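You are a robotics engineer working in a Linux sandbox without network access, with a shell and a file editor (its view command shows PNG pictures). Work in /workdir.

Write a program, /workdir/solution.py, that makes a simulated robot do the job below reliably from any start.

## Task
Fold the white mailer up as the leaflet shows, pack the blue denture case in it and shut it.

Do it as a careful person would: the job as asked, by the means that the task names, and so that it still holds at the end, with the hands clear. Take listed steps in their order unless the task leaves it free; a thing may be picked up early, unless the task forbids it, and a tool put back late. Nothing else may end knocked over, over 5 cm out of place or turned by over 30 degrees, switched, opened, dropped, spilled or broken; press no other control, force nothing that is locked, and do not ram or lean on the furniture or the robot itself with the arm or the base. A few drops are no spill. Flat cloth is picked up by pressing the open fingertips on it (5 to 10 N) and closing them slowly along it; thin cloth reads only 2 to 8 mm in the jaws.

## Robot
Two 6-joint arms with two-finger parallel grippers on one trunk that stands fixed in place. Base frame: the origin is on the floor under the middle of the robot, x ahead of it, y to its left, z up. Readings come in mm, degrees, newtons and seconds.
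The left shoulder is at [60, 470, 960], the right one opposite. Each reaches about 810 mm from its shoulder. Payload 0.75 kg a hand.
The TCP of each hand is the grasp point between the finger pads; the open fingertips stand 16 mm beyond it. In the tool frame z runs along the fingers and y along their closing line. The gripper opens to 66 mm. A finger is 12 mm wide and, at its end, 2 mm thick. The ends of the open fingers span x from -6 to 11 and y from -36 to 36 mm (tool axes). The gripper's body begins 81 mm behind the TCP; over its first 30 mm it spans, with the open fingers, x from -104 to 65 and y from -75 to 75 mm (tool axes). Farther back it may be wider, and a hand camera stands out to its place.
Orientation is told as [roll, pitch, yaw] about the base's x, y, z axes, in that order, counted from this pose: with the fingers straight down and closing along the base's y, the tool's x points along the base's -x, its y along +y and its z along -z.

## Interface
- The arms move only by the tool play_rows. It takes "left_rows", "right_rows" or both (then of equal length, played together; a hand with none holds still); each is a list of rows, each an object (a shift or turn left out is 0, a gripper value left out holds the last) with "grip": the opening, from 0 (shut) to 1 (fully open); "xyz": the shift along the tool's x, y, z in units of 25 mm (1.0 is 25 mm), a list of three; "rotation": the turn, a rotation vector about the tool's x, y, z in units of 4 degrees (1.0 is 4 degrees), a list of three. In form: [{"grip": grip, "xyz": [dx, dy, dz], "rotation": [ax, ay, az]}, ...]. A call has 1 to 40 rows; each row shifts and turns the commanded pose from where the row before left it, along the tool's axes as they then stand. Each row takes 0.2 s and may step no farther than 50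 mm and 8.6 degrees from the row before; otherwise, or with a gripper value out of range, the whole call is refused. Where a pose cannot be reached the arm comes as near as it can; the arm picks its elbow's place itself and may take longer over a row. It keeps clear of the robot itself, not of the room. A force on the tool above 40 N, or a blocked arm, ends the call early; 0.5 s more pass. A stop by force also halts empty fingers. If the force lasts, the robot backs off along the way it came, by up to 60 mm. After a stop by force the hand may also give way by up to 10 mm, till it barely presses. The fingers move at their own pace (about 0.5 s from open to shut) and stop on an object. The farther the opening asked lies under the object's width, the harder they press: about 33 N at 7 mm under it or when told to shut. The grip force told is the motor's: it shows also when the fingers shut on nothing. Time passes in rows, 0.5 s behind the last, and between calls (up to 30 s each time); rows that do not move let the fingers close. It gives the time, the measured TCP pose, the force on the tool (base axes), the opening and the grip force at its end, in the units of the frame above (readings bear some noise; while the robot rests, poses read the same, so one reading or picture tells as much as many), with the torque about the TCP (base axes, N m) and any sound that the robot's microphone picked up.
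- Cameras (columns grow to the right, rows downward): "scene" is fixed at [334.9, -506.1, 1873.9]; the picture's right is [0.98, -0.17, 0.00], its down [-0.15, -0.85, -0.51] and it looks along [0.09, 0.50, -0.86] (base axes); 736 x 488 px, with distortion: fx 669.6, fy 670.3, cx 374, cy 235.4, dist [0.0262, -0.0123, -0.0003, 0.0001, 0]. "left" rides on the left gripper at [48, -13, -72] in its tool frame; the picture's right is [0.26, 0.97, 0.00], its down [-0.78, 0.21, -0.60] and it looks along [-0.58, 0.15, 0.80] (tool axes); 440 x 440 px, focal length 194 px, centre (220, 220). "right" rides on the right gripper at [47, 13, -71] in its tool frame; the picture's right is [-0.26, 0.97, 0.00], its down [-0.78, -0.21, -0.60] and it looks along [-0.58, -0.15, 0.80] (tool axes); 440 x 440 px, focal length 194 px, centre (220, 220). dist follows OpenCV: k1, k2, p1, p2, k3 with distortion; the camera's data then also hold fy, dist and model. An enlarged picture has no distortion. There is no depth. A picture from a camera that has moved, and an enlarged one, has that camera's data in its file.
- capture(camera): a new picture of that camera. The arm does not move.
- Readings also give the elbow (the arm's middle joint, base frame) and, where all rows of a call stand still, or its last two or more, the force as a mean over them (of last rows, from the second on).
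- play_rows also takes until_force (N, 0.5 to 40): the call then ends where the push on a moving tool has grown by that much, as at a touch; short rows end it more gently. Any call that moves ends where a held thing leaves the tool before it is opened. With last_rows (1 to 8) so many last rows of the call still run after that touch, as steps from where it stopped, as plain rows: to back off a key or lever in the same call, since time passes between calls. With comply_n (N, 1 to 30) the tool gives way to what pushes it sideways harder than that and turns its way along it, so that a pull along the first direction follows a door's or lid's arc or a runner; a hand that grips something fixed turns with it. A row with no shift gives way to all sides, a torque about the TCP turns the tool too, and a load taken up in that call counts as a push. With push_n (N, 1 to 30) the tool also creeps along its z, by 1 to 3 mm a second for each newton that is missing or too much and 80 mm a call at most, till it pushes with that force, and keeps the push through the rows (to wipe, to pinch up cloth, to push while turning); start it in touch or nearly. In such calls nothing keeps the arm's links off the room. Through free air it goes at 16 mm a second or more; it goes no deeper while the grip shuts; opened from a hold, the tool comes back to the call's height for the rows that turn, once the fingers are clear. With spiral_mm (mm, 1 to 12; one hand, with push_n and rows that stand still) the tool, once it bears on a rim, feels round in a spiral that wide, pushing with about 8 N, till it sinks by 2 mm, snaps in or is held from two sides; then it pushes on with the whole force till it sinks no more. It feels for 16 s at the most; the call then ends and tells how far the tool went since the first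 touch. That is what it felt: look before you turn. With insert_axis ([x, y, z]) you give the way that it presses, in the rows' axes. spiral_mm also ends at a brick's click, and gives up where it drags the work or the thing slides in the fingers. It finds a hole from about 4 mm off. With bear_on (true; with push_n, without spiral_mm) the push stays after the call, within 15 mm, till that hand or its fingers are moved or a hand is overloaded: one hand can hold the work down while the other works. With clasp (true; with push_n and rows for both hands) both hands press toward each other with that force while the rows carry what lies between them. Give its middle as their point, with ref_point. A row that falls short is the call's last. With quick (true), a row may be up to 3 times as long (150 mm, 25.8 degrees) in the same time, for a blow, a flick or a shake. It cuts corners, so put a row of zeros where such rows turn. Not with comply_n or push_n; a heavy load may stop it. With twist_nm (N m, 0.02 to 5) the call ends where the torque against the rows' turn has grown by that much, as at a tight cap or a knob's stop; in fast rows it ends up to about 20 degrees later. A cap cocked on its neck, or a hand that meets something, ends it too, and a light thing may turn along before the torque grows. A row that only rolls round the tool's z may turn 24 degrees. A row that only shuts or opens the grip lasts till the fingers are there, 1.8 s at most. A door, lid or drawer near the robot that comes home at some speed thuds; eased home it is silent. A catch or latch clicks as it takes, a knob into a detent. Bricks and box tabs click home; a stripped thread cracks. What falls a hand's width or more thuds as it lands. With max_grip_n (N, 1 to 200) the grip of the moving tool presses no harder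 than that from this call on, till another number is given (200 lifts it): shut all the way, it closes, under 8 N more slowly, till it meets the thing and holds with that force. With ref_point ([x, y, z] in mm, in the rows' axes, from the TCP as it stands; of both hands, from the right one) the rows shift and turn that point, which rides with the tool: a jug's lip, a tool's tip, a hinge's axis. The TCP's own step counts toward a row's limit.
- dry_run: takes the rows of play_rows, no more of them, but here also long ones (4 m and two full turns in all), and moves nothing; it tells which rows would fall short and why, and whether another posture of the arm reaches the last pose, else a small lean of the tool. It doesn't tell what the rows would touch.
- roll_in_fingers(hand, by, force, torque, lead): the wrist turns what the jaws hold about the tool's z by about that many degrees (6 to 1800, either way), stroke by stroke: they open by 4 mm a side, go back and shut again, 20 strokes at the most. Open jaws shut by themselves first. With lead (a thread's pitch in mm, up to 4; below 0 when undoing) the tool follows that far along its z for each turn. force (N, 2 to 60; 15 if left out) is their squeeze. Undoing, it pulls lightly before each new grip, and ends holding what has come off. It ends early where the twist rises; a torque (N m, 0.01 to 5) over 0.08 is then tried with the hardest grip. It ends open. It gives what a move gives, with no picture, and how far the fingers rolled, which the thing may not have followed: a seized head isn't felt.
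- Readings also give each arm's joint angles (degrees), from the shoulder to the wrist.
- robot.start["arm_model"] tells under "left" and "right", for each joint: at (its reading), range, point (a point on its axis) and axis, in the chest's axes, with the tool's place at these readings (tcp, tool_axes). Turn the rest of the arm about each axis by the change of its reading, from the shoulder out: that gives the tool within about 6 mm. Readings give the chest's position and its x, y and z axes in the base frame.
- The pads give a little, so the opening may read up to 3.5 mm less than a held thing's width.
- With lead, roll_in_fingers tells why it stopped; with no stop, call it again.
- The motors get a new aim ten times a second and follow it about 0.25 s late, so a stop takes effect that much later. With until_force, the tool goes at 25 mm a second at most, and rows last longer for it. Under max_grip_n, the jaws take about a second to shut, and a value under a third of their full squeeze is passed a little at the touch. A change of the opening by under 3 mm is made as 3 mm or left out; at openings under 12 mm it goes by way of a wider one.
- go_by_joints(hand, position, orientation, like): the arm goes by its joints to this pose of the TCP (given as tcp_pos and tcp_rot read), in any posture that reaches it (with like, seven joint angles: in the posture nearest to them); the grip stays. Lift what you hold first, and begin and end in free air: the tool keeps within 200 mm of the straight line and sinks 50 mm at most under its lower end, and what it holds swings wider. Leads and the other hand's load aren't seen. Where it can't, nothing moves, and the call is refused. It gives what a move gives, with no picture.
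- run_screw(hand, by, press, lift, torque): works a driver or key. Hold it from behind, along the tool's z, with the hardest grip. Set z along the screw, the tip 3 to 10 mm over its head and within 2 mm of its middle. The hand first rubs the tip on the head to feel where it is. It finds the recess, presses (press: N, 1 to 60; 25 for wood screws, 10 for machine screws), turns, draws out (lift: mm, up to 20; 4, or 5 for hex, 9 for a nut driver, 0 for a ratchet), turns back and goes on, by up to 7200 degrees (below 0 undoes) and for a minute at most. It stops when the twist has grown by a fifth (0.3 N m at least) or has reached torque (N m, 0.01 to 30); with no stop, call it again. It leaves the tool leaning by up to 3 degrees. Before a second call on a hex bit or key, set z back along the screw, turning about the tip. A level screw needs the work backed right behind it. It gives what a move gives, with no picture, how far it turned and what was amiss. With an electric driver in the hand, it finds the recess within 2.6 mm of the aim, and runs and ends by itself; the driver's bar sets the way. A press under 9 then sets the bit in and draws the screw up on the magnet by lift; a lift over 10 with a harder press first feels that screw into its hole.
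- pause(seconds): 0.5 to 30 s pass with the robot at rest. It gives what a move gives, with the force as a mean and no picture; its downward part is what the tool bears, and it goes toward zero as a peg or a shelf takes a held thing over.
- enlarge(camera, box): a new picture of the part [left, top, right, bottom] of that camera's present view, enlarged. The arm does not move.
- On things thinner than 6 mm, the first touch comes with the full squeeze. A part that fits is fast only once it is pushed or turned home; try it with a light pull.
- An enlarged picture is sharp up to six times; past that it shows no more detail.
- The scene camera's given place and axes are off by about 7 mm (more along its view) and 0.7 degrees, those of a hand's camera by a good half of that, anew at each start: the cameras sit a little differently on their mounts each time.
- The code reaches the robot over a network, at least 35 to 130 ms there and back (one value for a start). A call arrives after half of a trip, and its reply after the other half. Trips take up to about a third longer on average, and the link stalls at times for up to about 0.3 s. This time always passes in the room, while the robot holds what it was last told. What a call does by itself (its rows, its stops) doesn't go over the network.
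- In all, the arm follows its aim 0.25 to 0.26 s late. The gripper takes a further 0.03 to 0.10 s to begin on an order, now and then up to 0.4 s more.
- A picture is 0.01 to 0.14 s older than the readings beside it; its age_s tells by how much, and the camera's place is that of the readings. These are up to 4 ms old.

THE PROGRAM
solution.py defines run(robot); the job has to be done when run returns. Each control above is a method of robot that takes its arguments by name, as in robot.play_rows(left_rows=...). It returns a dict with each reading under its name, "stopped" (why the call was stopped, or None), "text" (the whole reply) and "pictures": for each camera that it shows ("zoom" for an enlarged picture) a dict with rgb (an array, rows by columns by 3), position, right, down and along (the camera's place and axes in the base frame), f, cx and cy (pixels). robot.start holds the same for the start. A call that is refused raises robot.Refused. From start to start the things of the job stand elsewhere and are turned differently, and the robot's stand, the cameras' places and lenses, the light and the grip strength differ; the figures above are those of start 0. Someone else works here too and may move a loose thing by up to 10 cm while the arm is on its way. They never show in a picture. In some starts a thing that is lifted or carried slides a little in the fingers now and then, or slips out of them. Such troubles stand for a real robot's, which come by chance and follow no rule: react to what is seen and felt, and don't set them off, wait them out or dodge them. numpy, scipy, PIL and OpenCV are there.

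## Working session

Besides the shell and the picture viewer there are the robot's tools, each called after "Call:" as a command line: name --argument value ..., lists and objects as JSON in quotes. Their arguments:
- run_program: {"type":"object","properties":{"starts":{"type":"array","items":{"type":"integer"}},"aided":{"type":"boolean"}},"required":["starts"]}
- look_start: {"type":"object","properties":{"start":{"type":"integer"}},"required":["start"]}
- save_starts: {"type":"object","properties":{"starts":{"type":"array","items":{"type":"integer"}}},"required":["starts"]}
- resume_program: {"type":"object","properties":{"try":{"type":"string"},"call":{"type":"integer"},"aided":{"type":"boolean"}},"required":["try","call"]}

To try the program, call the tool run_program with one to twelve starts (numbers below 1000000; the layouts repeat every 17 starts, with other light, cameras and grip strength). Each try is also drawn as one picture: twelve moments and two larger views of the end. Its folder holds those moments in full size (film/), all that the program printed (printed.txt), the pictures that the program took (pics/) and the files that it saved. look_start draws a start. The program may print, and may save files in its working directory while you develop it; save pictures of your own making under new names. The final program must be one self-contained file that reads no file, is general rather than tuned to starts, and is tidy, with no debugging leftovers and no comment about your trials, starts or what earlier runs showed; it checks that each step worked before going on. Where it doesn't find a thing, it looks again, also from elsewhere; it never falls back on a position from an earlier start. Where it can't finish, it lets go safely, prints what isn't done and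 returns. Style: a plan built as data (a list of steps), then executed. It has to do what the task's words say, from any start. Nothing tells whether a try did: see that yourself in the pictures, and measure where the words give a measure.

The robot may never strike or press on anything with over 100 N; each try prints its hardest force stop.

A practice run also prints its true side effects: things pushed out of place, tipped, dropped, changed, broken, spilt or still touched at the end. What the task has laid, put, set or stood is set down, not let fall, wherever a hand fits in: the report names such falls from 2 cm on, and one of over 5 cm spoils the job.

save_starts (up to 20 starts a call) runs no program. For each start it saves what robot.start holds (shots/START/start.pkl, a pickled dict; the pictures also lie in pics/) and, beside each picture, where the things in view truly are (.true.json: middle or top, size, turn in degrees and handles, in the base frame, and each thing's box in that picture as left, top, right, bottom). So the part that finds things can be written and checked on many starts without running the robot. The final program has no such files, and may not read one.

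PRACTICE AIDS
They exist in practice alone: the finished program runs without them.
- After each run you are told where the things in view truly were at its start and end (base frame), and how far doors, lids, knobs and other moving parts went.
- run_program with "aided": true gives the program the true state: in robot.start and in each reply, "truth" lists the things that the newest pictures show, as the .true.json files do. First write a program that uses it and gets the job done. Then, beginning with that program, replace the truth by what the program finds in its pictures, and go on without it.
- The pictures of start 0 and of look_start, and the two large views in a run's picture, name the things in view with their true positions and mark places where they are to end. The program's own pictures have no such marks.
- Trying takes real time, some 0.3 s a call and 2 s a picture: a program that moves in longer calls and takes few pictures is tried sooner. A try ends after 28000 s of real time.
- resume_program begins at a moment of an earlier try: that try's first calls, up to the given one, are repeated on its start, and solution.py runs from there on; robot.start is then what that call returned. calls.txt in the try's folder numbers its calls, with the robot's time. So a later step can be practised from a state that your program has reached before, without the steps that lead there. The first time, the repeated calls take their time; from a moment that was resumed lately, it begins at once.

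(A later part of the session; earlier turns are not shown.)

```bash
cd /workdir && ls && wc -l src/*.py dev/har.py && cat mk.sh && cat src/a_geom.py src/b_model.py
```

```text
dev
dump.py
geo.py
mk.sh
pics
rect.py
runs
shots
solution.py
src
start0
  252 src/a_geom.py
  102 src/b_model.py
  220 src/c_arm.py
  246 src/d_eye.py
  164 src/e_cal.py
  144 src/f_room.py
  177 src/g_job.py
  405 src/h_steps.py
  196 src/i_plan.py
   99 dev/har.py
 2005 total
#!/bin/bash
# mk.sh "python settings" [RUN STEP]
cat src/[a-y]*.py dev/har.py > solution.py
echo "$1" >> solution.py
if [ -n "$2" ]; then python3 - "$2" "$3" <<'P'
import sys,pickle,base64,glob
d=glob.glob('runs/'+sys.argv[1]+'*')[0]; n,b=pickle.load(open(d+'/log.pkl','rb'))['snaps'][int(sys.argv[2])]
open('solution.py','a').write(f"RESUME=({sys.argv[2]},{base64.b64encode(b)!r})\n"); print('resume',d,'call',n,len(b))
P
fi
python3 -m py_compile solution.py && rm -rf __pycache__
from dataclasses import dataclass, field, replace

import cv2
import numpy as np
from scipy.optimize import least_squares
from scipy.spatial.transform import Rotation

HANDS = ("left", "right")
UP = np.array([0.0, 0.0, 1.0])


# ---------------------------------------------------------------- frames

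def unit(v):
    v = np.asarray(v, float)
    return v / np.linalg.norm(v)


def limited(v, most):
    return v * min(1.0, most / (np.linalg.norm(v) + 1e-9))


def wrap(degrees):
    return (np.asarray(degrees) + 180.0) % 360.0 - 180.0


def cross(a, b):
    return np.array([a[1] * b[2] - a[2] * b[1], a[2] * b[0] - a[0] * b[2], a[0] * b[1] - a[1] * b[0]])


def turn(axis, degrees):
    """Rotation matrix about a unit axis."""
    x, y, z = axis
    k = np.array([[0, -z, y], [z, 0, -x], [-y, x, 0]], float)
    a = np.radians(degrees)
    return np.eye(3) + np.sin(a) * k + (1 - np.cos(a)) * k @ k


def turn_y(degrees):
    c, s = np.cos(np.radians(degrees)), np.sin(np.radians(degrees))
    return np.array([[c, 0, s], [0, 1, 0], [-s, 0, c]])


def turn_z(degrees):
    c, s = np.cos(np.radians(degrees)), np.sin(np.radians(degrees))
    return np.array([[c, -s, 0], [s, c, 0], [0, 0, 1]])


def bearing(v):
    return np.degrees(np.arctan2(v[1], v[0]))


def pose(rotation=np.eye(3), position=(0, 0, 0)):
    t = np.eye(4)
    t[:3, :3], t[:3, 3] = rotation, position
    return t


def level(x, y, height, yaw):
    return pose(turn_z(yaw), (x, y, height))


def slid(frame, x):
    """A level frame, shifted along its own x and y and turned about its z."""
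    return frame @ level(x[0], x[1], 0.0, x[2])


def inverse(t):
    return pose(t[:3, :3].T, -t[:3, :3].T @ t[:3, 3])


def place(t, points):
    return np.asarray(points, float) @ t[:3, :3].T + t[:3, 3]


def rotation_vector(matrix):
    return np.degrees(cv2.Rodrigues(np.ascontiguousarray(matrix))[0].ravel())


def from_rotation_vector(degrees):
    return cv2.Rodrigues(np.radians(np.asarray(degrees, float)))[0]


def aim(along, closing):
    """Tool axes with the fingers along one direction and closing as nearly as can be along another."""
    z = unit(along)
    y = unit(np.asarray(closing, float) - z * (z @ closing))
    return np.stack([cross(y, z), y, z], 1)


def slant(heading, lean):
    """Direction that leans from straight down toward a heading."""
    h, a = np.radians([heading, lean])
    return np.array([np.cos(h) * np.sin(a), np.sin(h) * np.sin(a), -np.cos(a)])


def attitude(heading, lean, roll):
    """Tool axes: fingers leaning from straight down toward a heading; at no roll they close across it."""
    return turn_z(heading) @ turn_y(180 - lean) @ turn_z(roll)


def blend(a, b, share):
    step = rotation_vector(a[:3, :3].T @ b[:3, :3])
    return pose(a[:3, :3] @ from_rotation_vector(step * share), a[:3, 3] + (b[:3, 3] - a[:3, 3]) * share)


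def gap(a, b):
    """Distance and angle between two poses."""
    return np.linalg.norm(a[:3, 3] - b[:3, 3]), np.linalg.norm(rotation_vector(a[:3, :3].T @ b[:3, :3]))


TOOL_DOWN = np.diag([-1.0, 1.0, -1.0])


def read_pose(reply, hand):
    angles = Rotation.from_euler("xyz", reply[hand + "_tcp_rot"], degrees=True)
    return pose(angles.as_matrix() @ TOOL_DOWN, reply[hand + "_tcp_pos"])


def told_angles(t):
    return Rotation.from_matrix(t[:3, :3] @ TOOL_DOWN).as_euler("xyz", degrees=True)


# ---------------------------------------------------------------- the arms' kinematics

SHOULDER = {"left": np.array([60.0, 470.0, 960.0]), "right": np.array([60.0, -470.0, 960.0])}
UPPER_ARM = np.array([59.5, 0.0, 300.0])
FOREARM = 300.0
WRIST_TO_TCP = 200.0
JOINT_LOW = np.array([-175.0, -104.0, 2.0, -175.0, -105.0, -175.0])
JOINT_HIGH = np.array([175.0, 70.0, 178.0, 175.0, 126.0, 175.0])


def chain(hand, q):
    """Tool pose, and a point and an axis for each joint."""
    base = turn_z(q[0])
    shoulder = SHOULDER[hand]
    elbow = shoulder + base @ turn_y(q[1]) @ UPPER_ARM
    fore = base @ turn_y(q[1] + q[2])
    wrist = elbow + FOREARM * fore[:, 2]
    rolled = fore @ turn_z(q[3])
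    tool = rolled @ turn_y(q[4]) @ turn_z(q[5])
    points = np.array([shoulder, shoulder, elbow, wrist, wrist, wrist])
    axes = np.array([UP, base[:, 1], base[:, 1], fore[:, 2], rolled[:, 1], tool[:, 2]])
    return pose(tool, wrist + WRIST_TO_TCP * tool[:, 2]), points, axes


def forward(hand, q):
    return chain(hand, q)[0]


def postures(hand, t):
    """The two wrist postures that give a tool pose; none where the arm is too short."""
    w = t[:3, 3] - WRIST_TO_TCP * t[:3, 2] - SHOULDER[hand]
    out, upper = np.hypot(w[0], w[1]), np.linalg.norm(UPPER_ARM)
    bend = (w @ w - upper ** 2 - FOREARM ** 2) / (2 * upper * FOREARM)
    if abs(bend) >= 1:
        return []
    bend, offset = np.arccos(bend), np.arctan2(UPPER_ARM[0], UPPER_ARM[2])
    lift = np.arctan2(out, w[2]) - np.arctan2(FOREARM * np.sin(bend), upper + FOREARM * np.cos(bend))
    arm = np.degrees([np.arctan2(w[1], w[0]), lift - offset, bend + offset])
    m = (turn_z(arm[0]) @ turn_y(arm[1] + arm[2])).T @ t[:3, :3]
    a, b, c = np.degrees([np.arctan2(m[1, 2], m[0, 2]), np.arccos(np.clip(m[2, 2], -1, 1)),
                          np.arctan2(m[2, 1], -m[2, 0])])
    return [np.r_[arm, a, b, c], np.r_[arm, wrap(a + 180), -b, wrap(c + 180)]]


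def nearest_posture(hand, t, near):
    options = [near + wrap(q - near) for q in postures(hand, t)]
    return min(options, key=lambda q: np.abs(q - near).sum()) if options else None


def gravity_torques(hand, q):
    tool, points, axes = chain(hand, q)
    shoulder, elbow, wrist = points[0], points[2], points[3]
    masses = ((0.8, shoulder + 0.68 * (elbow - shoulder), 2), (0.74, elbow + 0.62 * (wrist - elbow), 3),
              (0.85, wrist + 80 * tool[:3, 2], 5))
    total = np.zeros(6)
    for mass, centre, joints in masses:
        lever = (centre - points[:joints]) / 1000.0
        total[:joints] += 9.81 * mass * (axes[:joints, 1] * lever[:, 0] - axes[:joints, 0] * lever[:, 1])
    return total


# ---------------------------------------------------------------- the fingers

TIP = np.array([3.5, 0.0, 16.0])


def fingertip(finger, opening):
    """The inner edge of a fingertip; finger is +1 or -1 along the tool's y, or 0 for the middle between both."""
    return TIP + (0.0, finger * opening / 2, 0.0)


def finger_edges(finger, opening, depths=np.arange(0.0, 68.0, 1.0)):
    """Points along the four long edges of one finger, or of both."""
    lows, highs = -2.0 - 0.397 * depths, 9.5 + 0.287 * depths
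    inner, outer = opening / 2 + 0.096 * depths, opening / 2 + np.minimum(2.0 + 0.445 * depths, 25.0)
    return np.vstack([np.stack([x, s * y, TIP[2] - depths], 1)
                      for s in ([finger] if finger else [-1, 1]) for x in (lows, highs) for y in (inner, outer)])


HAND_BOXES = np.array([[(-19, 19), (-75, 75), (-102, -74)], [(-116, 12), (-28, 28), (-137, -93)],
                       [(19, 65), (-38, 38), (-100, -70)], [(-29, 29), (-29, 29), (-225, -134)],
                       [(-22, 24), (-50, 50), (-74, -25)]], float)
HAND_BODY = np.vstack([np.stack(np.meshgrid(*(np.linspace(*span, 3) for span in box)), -1).reshape(-1, 3)
                       for box in HAND_BOXES[:4]])
PLATE_X, PLATE_Z = 185.0, 833.0
ARM_RADIUS = 32.0


def hand_gap(tool, points):
    """The distance between the hand's body and the nearest of some points."""
    local = place(inverse(tool), points)[:, None]
    return np.linalg.norm(np.maximum(np.maximum(HAND_BOXES[..., 0] - local, local - HAND_BOXES[..., 1]), 0), axis=2).min()


def arm_points(hand, q):
    """Points of the hand's body, and points along the middle of the links."""
    tool, joints, _ = chain(hand, q)
    return place(tool, HAND_BODY), np.vstack([np.linspace(joints[3], joints[2], 8), np.linspace(joints[2], joints[0], 6)])


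def room(hand, q, height):
    """The least room that a posture leaves to its limits (degrees), to the bench and to the trunk's plate (mm)."""
    body, links = arm_points(hand, q)

    def off_plate(points):
        return np.maximum(points[:, 0] - PLATE_X, points[:, 2] - PLATE_Z).min()

    return min((q - JOINT_LOW).min(), (JOINT_HIGH - q).min(), q[2] - 15.0, q[4] - 6.0, 135.0 - abs(q[3]),
               body[:, 2].min() - height, off_plate(body) - 5.0, off_plate(links[:10]) - ARM_RADIUS - 5.0)


def within_reach(hand, tool, point):
    """The tool pose itself or, where the arm is too short for it, the same leant a little about its working point."""
    pivot = place(tool, point)
    axis = unit(cross(tool[:3, 2], pivot - SHOULDER[hand]))
    for degrees in np.arange(0.0, 16.0, 0.5):
        r = turn(axis, degrees)
        leant = pose(r, pivot - r @ pivot) @ tool
        if any(q[1] < JOINT_HIGH[1] - 4.5 and q[2] > 20 for q in postures(hand, leant)):
            return leant
    return tool


def easy_posture(hand, tool, margin=4.0):
    """The posture with the wrist bent forward, if the tool pose can be reached so."""
    options = postures(hand, tool)
    if options and (options[0] > JOINT_LOW + margin).all() and (options[0] < JOINT_HIGH - margin).all():
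        return options[0]
    return None


# ---------------------------------------------------------------- the mailer
# Mailer frame: origin on the bench under the middle of the floor panel, x toward the right wall,
# y toward the lid, z up. Outlines run anticlockwise on the flat blank.

CARD = 2.9
FLOOR_X, FLOOR_Y, WALL = 78.2, 51.5, 53.0
EAR_X, WING_X, LID_Y, TUCK_Y = 75.0, 67.0, 104.5, 204.0
TOP_X, INNER_X, INNER_END = 131.3, 138.2, 189.1


def mirrored(points, sx=1, sy=1):
    points = np.array(points, float) * (sx, sy)
    return points if sx * sy > 0 else points[::-1]


def both_halves(right_half):
    return np.vstack([mirrored(right_half), mirrored(right_half, -1)])


def mailer_panels():
    """name: (parent, point on the crease, direction away from the crease, outline)."""
    notch = [(11.0 * np.sin(a), -104.4 + 11.0 * np.cos(a)) for a in np.radians([15, 45, 70, 90])]
    corner = [(41 + 22.0 * np.cos(a), 227.6 + 22.0 * np.sin(a)) for a in np.radians([0, 22, 45, 68, 90])]
    ear = [(EAR_X, 54.9), (118.4, 54.9), (122.5, 58.9), (122.5, 86.6), (97.3, 100.9), (EAR_X, 102.4)]
    wing = [(WING_X, 107.1), (76, 108.4), (84.2, 112.9), (93.9, 122.3), (103.4, 134.9), (111.2, 149.3),
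            (111.2, 181.0), (WING_X, 197.1)]
    panels = {
        "floor": (None, (0, 0), (1, 0), both_halves([(FLOOR_X, -FLOOR_Y), (FLOOR_X, FLOOR_Y)])),
        "front": ("floor", (0, -FLOOR_Y), (0, -1), both_halves(notch + [(75.5, -104.4), (75.5, -FLOOR_Y)])),
        "back": ("floor", (0, FLOOR_Y), (0, 1), both_halves([(75.5, FLOOR_Y), (75.5, LID_Y)])),
        "lid": ("back", (0, LID_Y), (0, 1), both_halves([(68.3, LID_Y), (68.3, TUCK_Y)])),
        "tuck": ("lid", (0, TUCK_Y), (0, 1), both_halves([(63.0, TUCK_Y)] + corner)),
    }
    for side, s in (("left", -1), ("right", 1)):
        outer = [(FLOOR_X, -52.9), (131.9, -52.9), (131.9, 52.9), (FLOOR_X, 52.9)]
        top = [(TOP_X, -48.9), (INNER_X, -48.7), (INNER_X, 48.7), (TOP_X, 48.9)]
        inner = [(INNER_X, -48.7), (INNER_END, -45.9), (INNER_END, 45.9), (INNER_X, 48.7)]
        panels[side + " outer"] = ("floor", (s * FLOOR_X, 0), (s, 0), mirrored(outer, s))
        panels[side + " top"] = (side + " outer", (s * TOP_X, 0), (s, 0), mirrored(top, s))
        panels[side + " inner"] = (side + " top", (s * INNER_X, 0), (s, 0), mirrored(inner, s))
        panels[side + " front ear"] = ("front", (s * EAR_X, 0), (s, 0), mirrored(ear, s, -1))
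        panels[side + " back ear"] = ("back", (s * EAR_X, 0), (s, 0), mirrored(ear, s))
        panels[side + " wing"] = ("lid", (s * WING_X, 0), (s, 0), mirrored(wing, s))
    return panels


PANELS = mailer_panels()
CREASES = tuple(name for name in PANELS if name != "floor")
SLOTS = [mirrored([(69.6, -11), (69.6, 11), (74.1, 11), (74.1, -11)], s) for s in (-1, 1)]


def panel_frames(angles):
    """For each panel the map from flat-blank coordinates into the mailer frame."""
    frames = {}
    for name, (parent, point, away, _) in PANELS.items():
        if parent is None:
            frames[name] = np.eye(4)
            continue
        r = turn((away[1], -away[0], 0), angles.get(name, 0.0))
        pivot = np.array([point[0], point[1], CARD / 2])
        frames[name] = frames[parent] @ pose(r, pivot - r @ pivot)
    return frames


def inside_outline(outline, points):
    a, b = outline[:, None], np.roll(outline, -1, 0)[:, None]
    x, y = points[None, :, 0], points[None, :, 1]
    spans = (a[..., 1] > y) != (b[..., 1] > y)
    at = a[..., 0] + (y - a[..., 1]) * (b[..., 0] - a[..., 0]) / (b[..., 1] - a[..., 1] + 1e-9)
    return (spans & (x < at)).sum(0) % 2 == 1


def on_blank(points):
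    return np.any([inside_outline(p[3], points) for p in PANELS.values()], 0)


def outline_samples(spacing=5.0):
    """Points along every panel's outline: panel index, point, outward normal, and whether the edge is a cut one."""
    rows = []
    loops = [(i, p[3]) for i, p in enumerate(PANELS.values())] + [(0, slot) for slot in SLOTS]
    for index, loop in loops:
        for a, b in zip(loop, np.roll(loop, -1, 0)):
            length = np.linalg.norm(b - a)
            count = max(1, int(length / spacing))
            normal = np.array([b[1] - a[1], a[0] - b[0]]) / length
            rows += [(index, *(a + (b - a) * (k + 0.5) / count), *normal) for k in range(count)]
    rows = np.array(rows)
    panel, points, normals = rows[:, 0].astype(int), rows[:, 1:3], rows[:, 3:5]
    beyond = points + 0.8 * normals
    in_slot = np.any([inside_outline(slot, beyond) for slot in SLOTS], 0)
    return panel, points, normals, ~on_blank(beyond) | in_slot


OUTLINE = outline_samples(3.0)


def box_points(box, angles):
    """Points on the edges of all panels of the mailer as it stands."""
    frames, flat = list(panel_frames(angles).values()), np.c_[OUTLINE[1], np.full(len(OUTLINE[1]), CARD / 2)]
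    return np.vstack([place(box @ frame, flat[OUTLINE[0] == k][::3]) for k, frame in enumerate(frames)])
```

```bash
cd /workdir && cat src/c_arm.py src/g_job.py
```

```text
# ---------------------------------------------------------------- moving the arms

SAG = np.array([0.0, 0.15, 0.15, 1.0, 0.6, 0.0])  # degrees per N m of the arm's own weight
STIFFNESS = np.radians([43.0, 265.0, 227.0, 10.0, 37.0, 10.0])  # N m per degree
STICTION = np.array([0.21, 0.15, 0.3, 0.13, 0.1, 0.28])  # degrees
STICTION_PER_LOAD = np.array([0.0, 0.068, 0.0, 0.0, 0.0, 0.0])
ROW_MM, ROW_DEGREES, MOST_ROWS = 48.0, 8.3, 40
NO_PUSH, NO_AID = np.zeros(3), np.zeros(6)


class Failure(Exception):
    """A step could not be done."""


@dataclass
class Way:
    """A pose on a hand's way, the force that its fingertip is to exert there and the pace of getting there."""
    tool: np.ndarray
    push: np.ndarray = field(default_factory=lambda: NO_PUSH)
    pace: float = 25.0
    opening: float = None
    aid: np.ndarray = field(default_factory=lambda: NO_AID)


class Arm:
    """One arm: its readings, its commanded pose, and how its soft joints lag behind their command."""

    def __init__(self, hand, reply):
        self.hand = hand
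        self.side = -1 if hand == "left" else 1
        self.offsets = np.zeros(6)
        self.read(reply)
        self.goal = self.joints
        self.command = forward(hand, self.reading)
        self.trim = np.zeros(6)
        self.sense = np.zeros(6)
        self.load = NO_AID
        self.point = TIP
        self.opening = 66.0
        self.home = np.array([25.0 * self.side, -22.0, 112.0, 0.0, 75.0, 0.0])

    def read(self, reply):
        a, s = reply[self.hand + "_joint angles"], self.side
        coarse = np.array([s * a[0], a[1], a[3], s * a[4], a[5], s * a[6]])
        fine = nearest_posture(self.hand, read_pose(reply, self.hand), coarse)
        self.reading = (coarse + fine) / 2 if fine is not None and np.abs(fine - coarse).max() < 0.2 else coarse
        self.width = reply[self.hand + "_grip_width"]
        self.force = np.array(reply[self.hand + "_contact_force"])

    @property
    def joints(self):
        return self.reading + self.offsets

    @property
    def tool(self):
        return forward(self.hand, self.joints)

    @property
    def aimed(self):
        return forward(self.hand, self.goal)

    def correct(self, offsets):
        """Take up a better knowledge of how the joints stand against their readings."""
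        self.goal, self.offsets = self.goal + offsets - self.offsets, offsets

    def told_joints(self, q):
        s = self.side
        return [float(v) for v in (s * q[0], q[1], 0.0, q[2], s * q[3], q[4], s * q[5])]

    def order(self, q, load=NO_AID):
        """The joint command under which the arm rests at q, with its joints wound up by a load."""
        weight = gravity_torques(self.hand, q)
        lag = SAG * weight + self.trim - self.sense * (STICTION + STICTION_PER_LOAD * np.abs(weight))
        return np.clip(q - self.offsets - lag + load, JOINT_LOW + 0.3, JOINT_HIGH - 0.3)

    def levers(self, q):
        """How the working point moves with each joint, in metres for a radian."""
        tool, points, axes = chain(self.hand, q)
        return np.cross(axes, place(tool, self.point) - points) / 1000.0

    def stiffness(self):
        """Newtons for each millimetre that the working point is pushed aside."""
        levers = self.levers(self.goal)
        return np.linalg.inv(1000.0 * levers.T @ (levers * np.radians(1.0) / STIFFNESS[:, None]))

    def miss(self):
        return place(self.aimed, self.point) - place(self.tool, self.point)

    def trace(self, ways):
        """Joint postures, loads and openings along a way, one for each row."""
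        out, q, tool, load = [], self.goal, self.aimed, self.load
        for way in ways:
            far, turned = gap(tool, way.tool)
            count = int(max(1, np.ceil(far / way.pace - 0.01), np.ceil(turned / 6.0)))
            for k in range(1, count + 1):
                q = nearest_posture(self.hand, within_reach(self.hand, blend(tool, way.tool, k / count), self.point), q)
                if q is None or (q < JOINT_LOW).any() or (q > JOINT_HIGH).any():
                    raise Failure(f"the {self.hand} arm cannot follow its way")
                wanted = self.levers(q) @ way.push / STIFFNESS + way.aid
                out.append((q, load + (wanted - load) * k / count, way.opening))
            tool, load = way.tool, wanted
        return out

    def sweep(self, q, opening=None):
        """A trace straight through joint space, raised where the fingers would dip."""
        start, end = self.aimed, forward(self.hand, q)
        far, turned = gap(start, end)
        count = int(max(1, np.ceil(far / 36.0), np.ceil(turned / 7.0), np.ceil(np.abs(q - self.goal).max() / 7.0)))
        out = []
        for share in np.arange(1, count + 1) / count:
            between = self.goal + (q - self.goal) * share
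            tip = place(forward(self.hand, between), TIP)
            dip = (1 - share) * place(start, TIP)[2] + share * place(end, TIP)[2] - tip[2]
            between[1] -= np.degrees(max(dip, 0.0) / np.linalg.norm((tip - SHOULDER[self.hand])[:2]))
            out.append((between, NO_AID, opening))
        return out

    def rows(self, trace):
        """Rows that take the arm along a trace; the arm's state is moved on to its end."""
        rows = []
        for q, load, opening in trace:
            self.sense = np.where(np.abs(q - self.goal) > 0.04, np.sign(q - self.goal), self.sense)
            self.goal, self.load = q, load
            start, end = self.command, forward(self.hand, self.order(q, load))
            far, turned = gap(start, end)
            count = int(max(1, np.ceil(far / ROW_MM), np.ceil(turned / ROW_DEGREES)))
            for k in range(1, count + 1):
                target = blend(start, end, k / count)
                step = inverse(self.command) @ target
                rows.append({"xyz": [float(v) for v in step[:3, 3] / 25.0],
                             "rotation": [float(v) for v in rotation_vector(step[:3, :3]) / 4.0]})
                self.command = target
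            if opening is not None:
                self.opening = opening
                rows[-count]["grip"] = float(np.clip(opening / 66.0, 0.0, 1.0))
        return rows


class Rig:
    """Both arms."""

    def __init__(self, robot):
        self.robot = robot
        self.arms = {hand: Arm(hand, robot.start) for hand in HANDS}

    def take(self, reply):
        for arm in self.arms.values():
            arm.read(reply)
        return reply

    def play(self, traces, **options):
        rows = {hand: self.arms[hand].rows(trace) for hand, trace in traces.items()}
        length = max(len(r) for r in rows.values())
        for first in range(0, length, MOST_ROWS):
            part = {hand + "_rows": (r + [{"xyz": [0, 0, 0]}] * (length - len(r)))[first:first + MOST_ROWS]
                    for hand, r in rows.items()}
            reply = self.take(self.robot.play_rows(**part, **options))
            if reply["stopped"] or "out of reach" in reply["text"]:
                for hand in traces:
                    arm = self.arms[hand]
                    arm.command, arm.goal, arm.load = forward(hand, arm.reading), arm.joints, NO_AID
                raise Failure("an arm was stopped on its way")

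    def move(self, hand, *ways, **options):
        self.play({hand: self.arms[hand].trace(ways)}, **options)

    def sweep(self, hand, q, opening=None):
        self.play({hand: self.arms[hand].sweep(q, opening)})

    def follow(self, hand, ways, every=2, most=5.0):
        self.follow_together({hand: ways}, every, most)

    def follow_together(self, ways, every=2, most=5.0):
        """Go along ways against a resistance, helping each joint that lags with up to the most force."""
        aids, count = dict.fromkeys(ways, NO_AID), len(next(iter(ways.values())))
        for first in [*range(0, count, every), count - 1]:
            self.play({hand: self.arms[hand].trace([replace(way, aid=aids[hand]) for way in ways[hand][first:first + every]])
                       for hand in ways})
            for hand in ways:
                arm = self.arms[hand]
                bound = most * np.maximum(np.linalg.norm(arm.levers(arm.goal), axis=1), 0.03) / STIFFNESS
                aids[hand] = np.clip(aids[hand] + 0.7 * (arm.goal - arm.joints), -bound, bound)

    def lean(self, hand, tool, force):
        """Come into touch and bear on, without sliding aside."""
        arm, extra = self.arms[hand], NO_PUSH
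        self.move(hand, Way(tool, pace=4.0), Way(tool, 0.3 * force))
        level = np.array([1.0, 1.0, 0.0])
        first = arm.miss()
        for share in (0.65, 1.0, 1.0, 1.0):
            self.move(hand, Way(tool, share * force + extra), Way(tool, share * force + extra))
            slid = (arm.miss() - first) * level
            if share == 1.0 and np.linalg.norm(slid) < 1.5:
                break
            extra = limited(extra + 0.7 * level * (arm.stiffness() @ slid), 4.0)

    def settle(self, hand, within=0.8, tries=3):
        """In free air, trim the command until the fingertip is where it is meant to be."""
        arm = self.arms[hand]
        for _ in range(tries):
            if np.linalg.norm(arm.miss()) < within:
                break
            miss = arm.goal - arm.joints
            off = np.abs(miss) > 0.06
            arm.trim = arm.trim - miss * off
            arm.sense = np.where(off, np.sign(miss), arm.sense)
            self.play({hand: [(arm.goal, arm.load, None)]})

    def jump(self, hand, q):
        """Go by joints, through free air."""
        arm = self.arms[hand]
        arm.trim, arm.sense = np.zeros(6), np.sign(q - arm.joints)
        order = arm.order(q)
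        target = forward(hand, order)
        self.take(self.robot.go_by_joints(hand=hand, position=[float(v) for v in target[:3, 3]],
                                          orientation=[float(v) for v in told_angles(target)],
                                          like=arm.told_joints(order)))
        arm.command, arm.goal, arm.load = target, q, NO_AID


# ---------------------------------------------------------------- handling the mailer

SIDE = {"left": -1, "right": 1}
OTHER = {"left": "right", "right": "left"}


def sided(vector, hand):
    """A point or offset that is given for the mailer's right side, on either side."""
    return np.array([SIDE[hand] * vector[0], *vector[1:]], float)


def sided_attitude(angles, hand):
    heading, lean, roll = angles
    return (heading, lean, roll) if hand == "right" else (180 - heading, lean, -roll)


def part_way(a, b, share):
    return tuple(np.add(a, share * np.subtract(b, a)))


def raised(tool, height):
    return pose(tool[:3, :3], tool[:3, 3] + height * UP)


@dataclass
class Key:
    """A moment of a fold: the creases' angles, and the tool's attitude, opening and push at it."""
    angles: tuple
    attitude: tuple
    opening: float = 0.0
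    force: float = 0.0


def between_keys(keys, step=9.0):
    out = [keys[0]]
    for a, b in zip(keys, keys[1:]):
        count = max(1, int(np.ceil(np.abs(np.subtract(b.angles, a.angles)).sum() / step)))
        for share in np.arange(1, count + 1) / count:
            out.append(Key(*(np.add(u, np.subtract(v, u) * share) for u, v in zip(vars(a).values(), vars(b).values()))))
    return out


class Bench:
    """The arms at work, with what is known of the mailer's place, its creases and the case."""

    def __init__(self, robot):
        self.rig = Rig(robot)
        self.eyes = Eyes(self.rig)
        self.room = self.box = self.case = None
        self.angles = dict.fromkeys(CREASES, 0.0)
        self.busy = set()

    # -------- looking

    def look(self, creases=()):
        """Measures the mailer's place and some of its creases anew."""
        self.box, self.angles = self.eyes.track(self.box, self.angles, creases)

    def confirm(self):
        """Before the first touch: the mailer must still be where the hand is bound for."""
        box = self.box
        self.look()
        far, turned = gap(box, self.box)
        if far > 3.5 or turned > 2.5:
            raise Failure("the mailer has been moved")
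        self.box = box

    def see_case(self, hand):
        """Measures the case's place with a hand's camera; false if it is not plainly in view."""
        case, miss = find_case(self.eyes.hand_view(hand), self.box[2, 3])
        self.case = case if miss < 3.5 else self.case
        return miss < 3.5

    # -------- poses

    def at(self, point, axes, tip=TIP):
        """The tool pose that puts a fingertip at a point; point and axes are in the mailer frame."""
        return self.box @ pose(axes, np.asarray(point, float) - axes @ tip)

    def resting(self, point, angles, opening=0.0):
        return self.box @ touching(np.array(point, float), attitude(*angles), opening)

    def shifted(self, tool, offset):
        return pose(tool[:3, :3], tool[:3, 3] + self.box[:3, :3] @ offset)

    def backward(self, tool):
        return -self.box[:3, :3].T @ tool[:3, 2]

    def frame(self, panel, **angles):
        return panel_frames({**self.angles, **angles})[panel]

    def touch(self, panel, spot, angles, key, finger):
        """The way point at which a finger just touches a panel's outer face, with its tip over a spot of it."""
        frame = self.frame(panel, **angles)
        axes, tip = attitude(*key.attitude), fingertip(finger, key.opening)
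        flat = (finger_edges(finger, key.opening) - tip) @ axes.T @ frame[:3, :3] + (*spot, 0.0)
        depth = flat[inside_outline(PANELS[panel][3], flat), 2].max()
        return Way(self.at(place(frame, (*spot, -depth)), axes, tip), key.force * self.box[:3, :3] @ frame[:3, 2],
                   pace=12.0, opening=key.opening)

    def arc(self, panel, spot, creases, keys, finger=0):
        return [self.touch(panel, spot, dict(zip(creases, key.angles)), key, finger) for key in between_keys(keys)]

    def on_front_wall(self, x, angle, sway, roll, radius=26.0):
        """The tool pose for holding the front wall from above, swayed in the wall's plane."""
        frame = self.frame("front", front=angle)
        along = frame[:3, :3] @ (np.sin(np.radians(sway)), np.cos(np.radians(sway)), 0.0)
        return self.at(place(frame, (x, -FLOOR_Y - radius, CARD / 2)), aim(along, roll * frame[:3, 2]))

    def tipped(self, axis, pivot, degrees):
        r = turn(unit(axis), degrees)
        return self.box @ pose(r, pivot - r @ pivot)

    # -------- moves

    def wait(self, seconds):
        self.rig.take(self.rig.robot.pause(seconds=seconds))

    def travel(self, hand, tool, opening=None, tip=TIP):
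        """Through free air to a pose."""
        q = easy_posture(hand, within_reach(hand, tool, tip))
        if q is None:
            raise Failure(f"the {hand} arm cannot reach its work")
        self.rig.arms[hand].point = tip
        self.rig.sweep(hand, q, opening)

    def approach(self, hand, tool, offsets, opening, tip=TIP, check=None):
        """Come up to a pose by way of places beside it, and stop exactly at the last of them."""
        stops = [self.shifted(tool, offset) for offset in offsets]
        self.travel(hand, stops[0], opening, tip)
        if check or not self.busy:
            (check or self.confirm)()
        self.busy.add(hand)
        self.rig.move(hand, *(Way(stop) for stop in stops[1:]))
        self.rig.settle(hand)

    def withdraw(self, hand, offsets, rest=True):
        start = self.rig.arms[hand].aimed
        self.rig.move(hand, *(Way(self.shifted(start, offset), pace=20.0) for offset in offsets))
        self.busy.discard(hand)
        if rest:
            self.rest(hand)

    def rest(self, hand):
        self.rig.sweep(hand, self.rig.arms[hand].home)

    def press(self, hand, tool, force, opening=0.0, check=None):
        """Set the fingertips down on something flat."""
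        back = self.backward(tool)
        self.approach(hand, tool, [90 * back + (0, 0, 20), 8 * back], opening, check=check)
        self.rig.move(hand, Way(tool, pace=5.0), Way(tool, -force * UP))

    def unpress(self, hand, rest=True):
        self.withdraw(hand, [(0, 0, 0), (0, 0, 5), 90 * self.backward(self.rig.arms[hand].aimed) + (0, 0, 20)], rest)

    def grip(self, hand, tool, opening=26.0, back=80.0):
        away = self.backward(tool)
        self.approach(hand, tool, [(back + 30) * away, 12 * away], opening)
        self.rig.move(hand, Way(tool, pace=8.0))
        self.rig.move(hand, Way(tool, opening=0.0), Way(tool), Way(tool))

    def ungrip(self, hand, opening=24.0, back=100.0, rest=True):
        tool = self.rig.arms[hand].aimed
        self.rig.move(hand, Way(tool), Way(tool, opening=opening), Way(tool))
        self.withdraw(hand, [back * self.backward(tool)], rest)

    def bear(self, hand, force):
        self.rig.move(hand, Way(self.rig.arms[hand].aimed, -force * UP))

    def carry(self, hand, boxes, share=1.0):
        """Take the held mailer through some poses; the hand makes only a share of their turn."""
        tool = self.rig.arms[hand].aimed
        ends = [box @ inverse(self.box) @ tool for box in boxes]
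        self.rig.move(hand, *(Way(pose(blend(tool, end, share)[:3, :3], end[:3, 3]), pace=20.0) for end in ends))
        self.box = boxes[-1]
```

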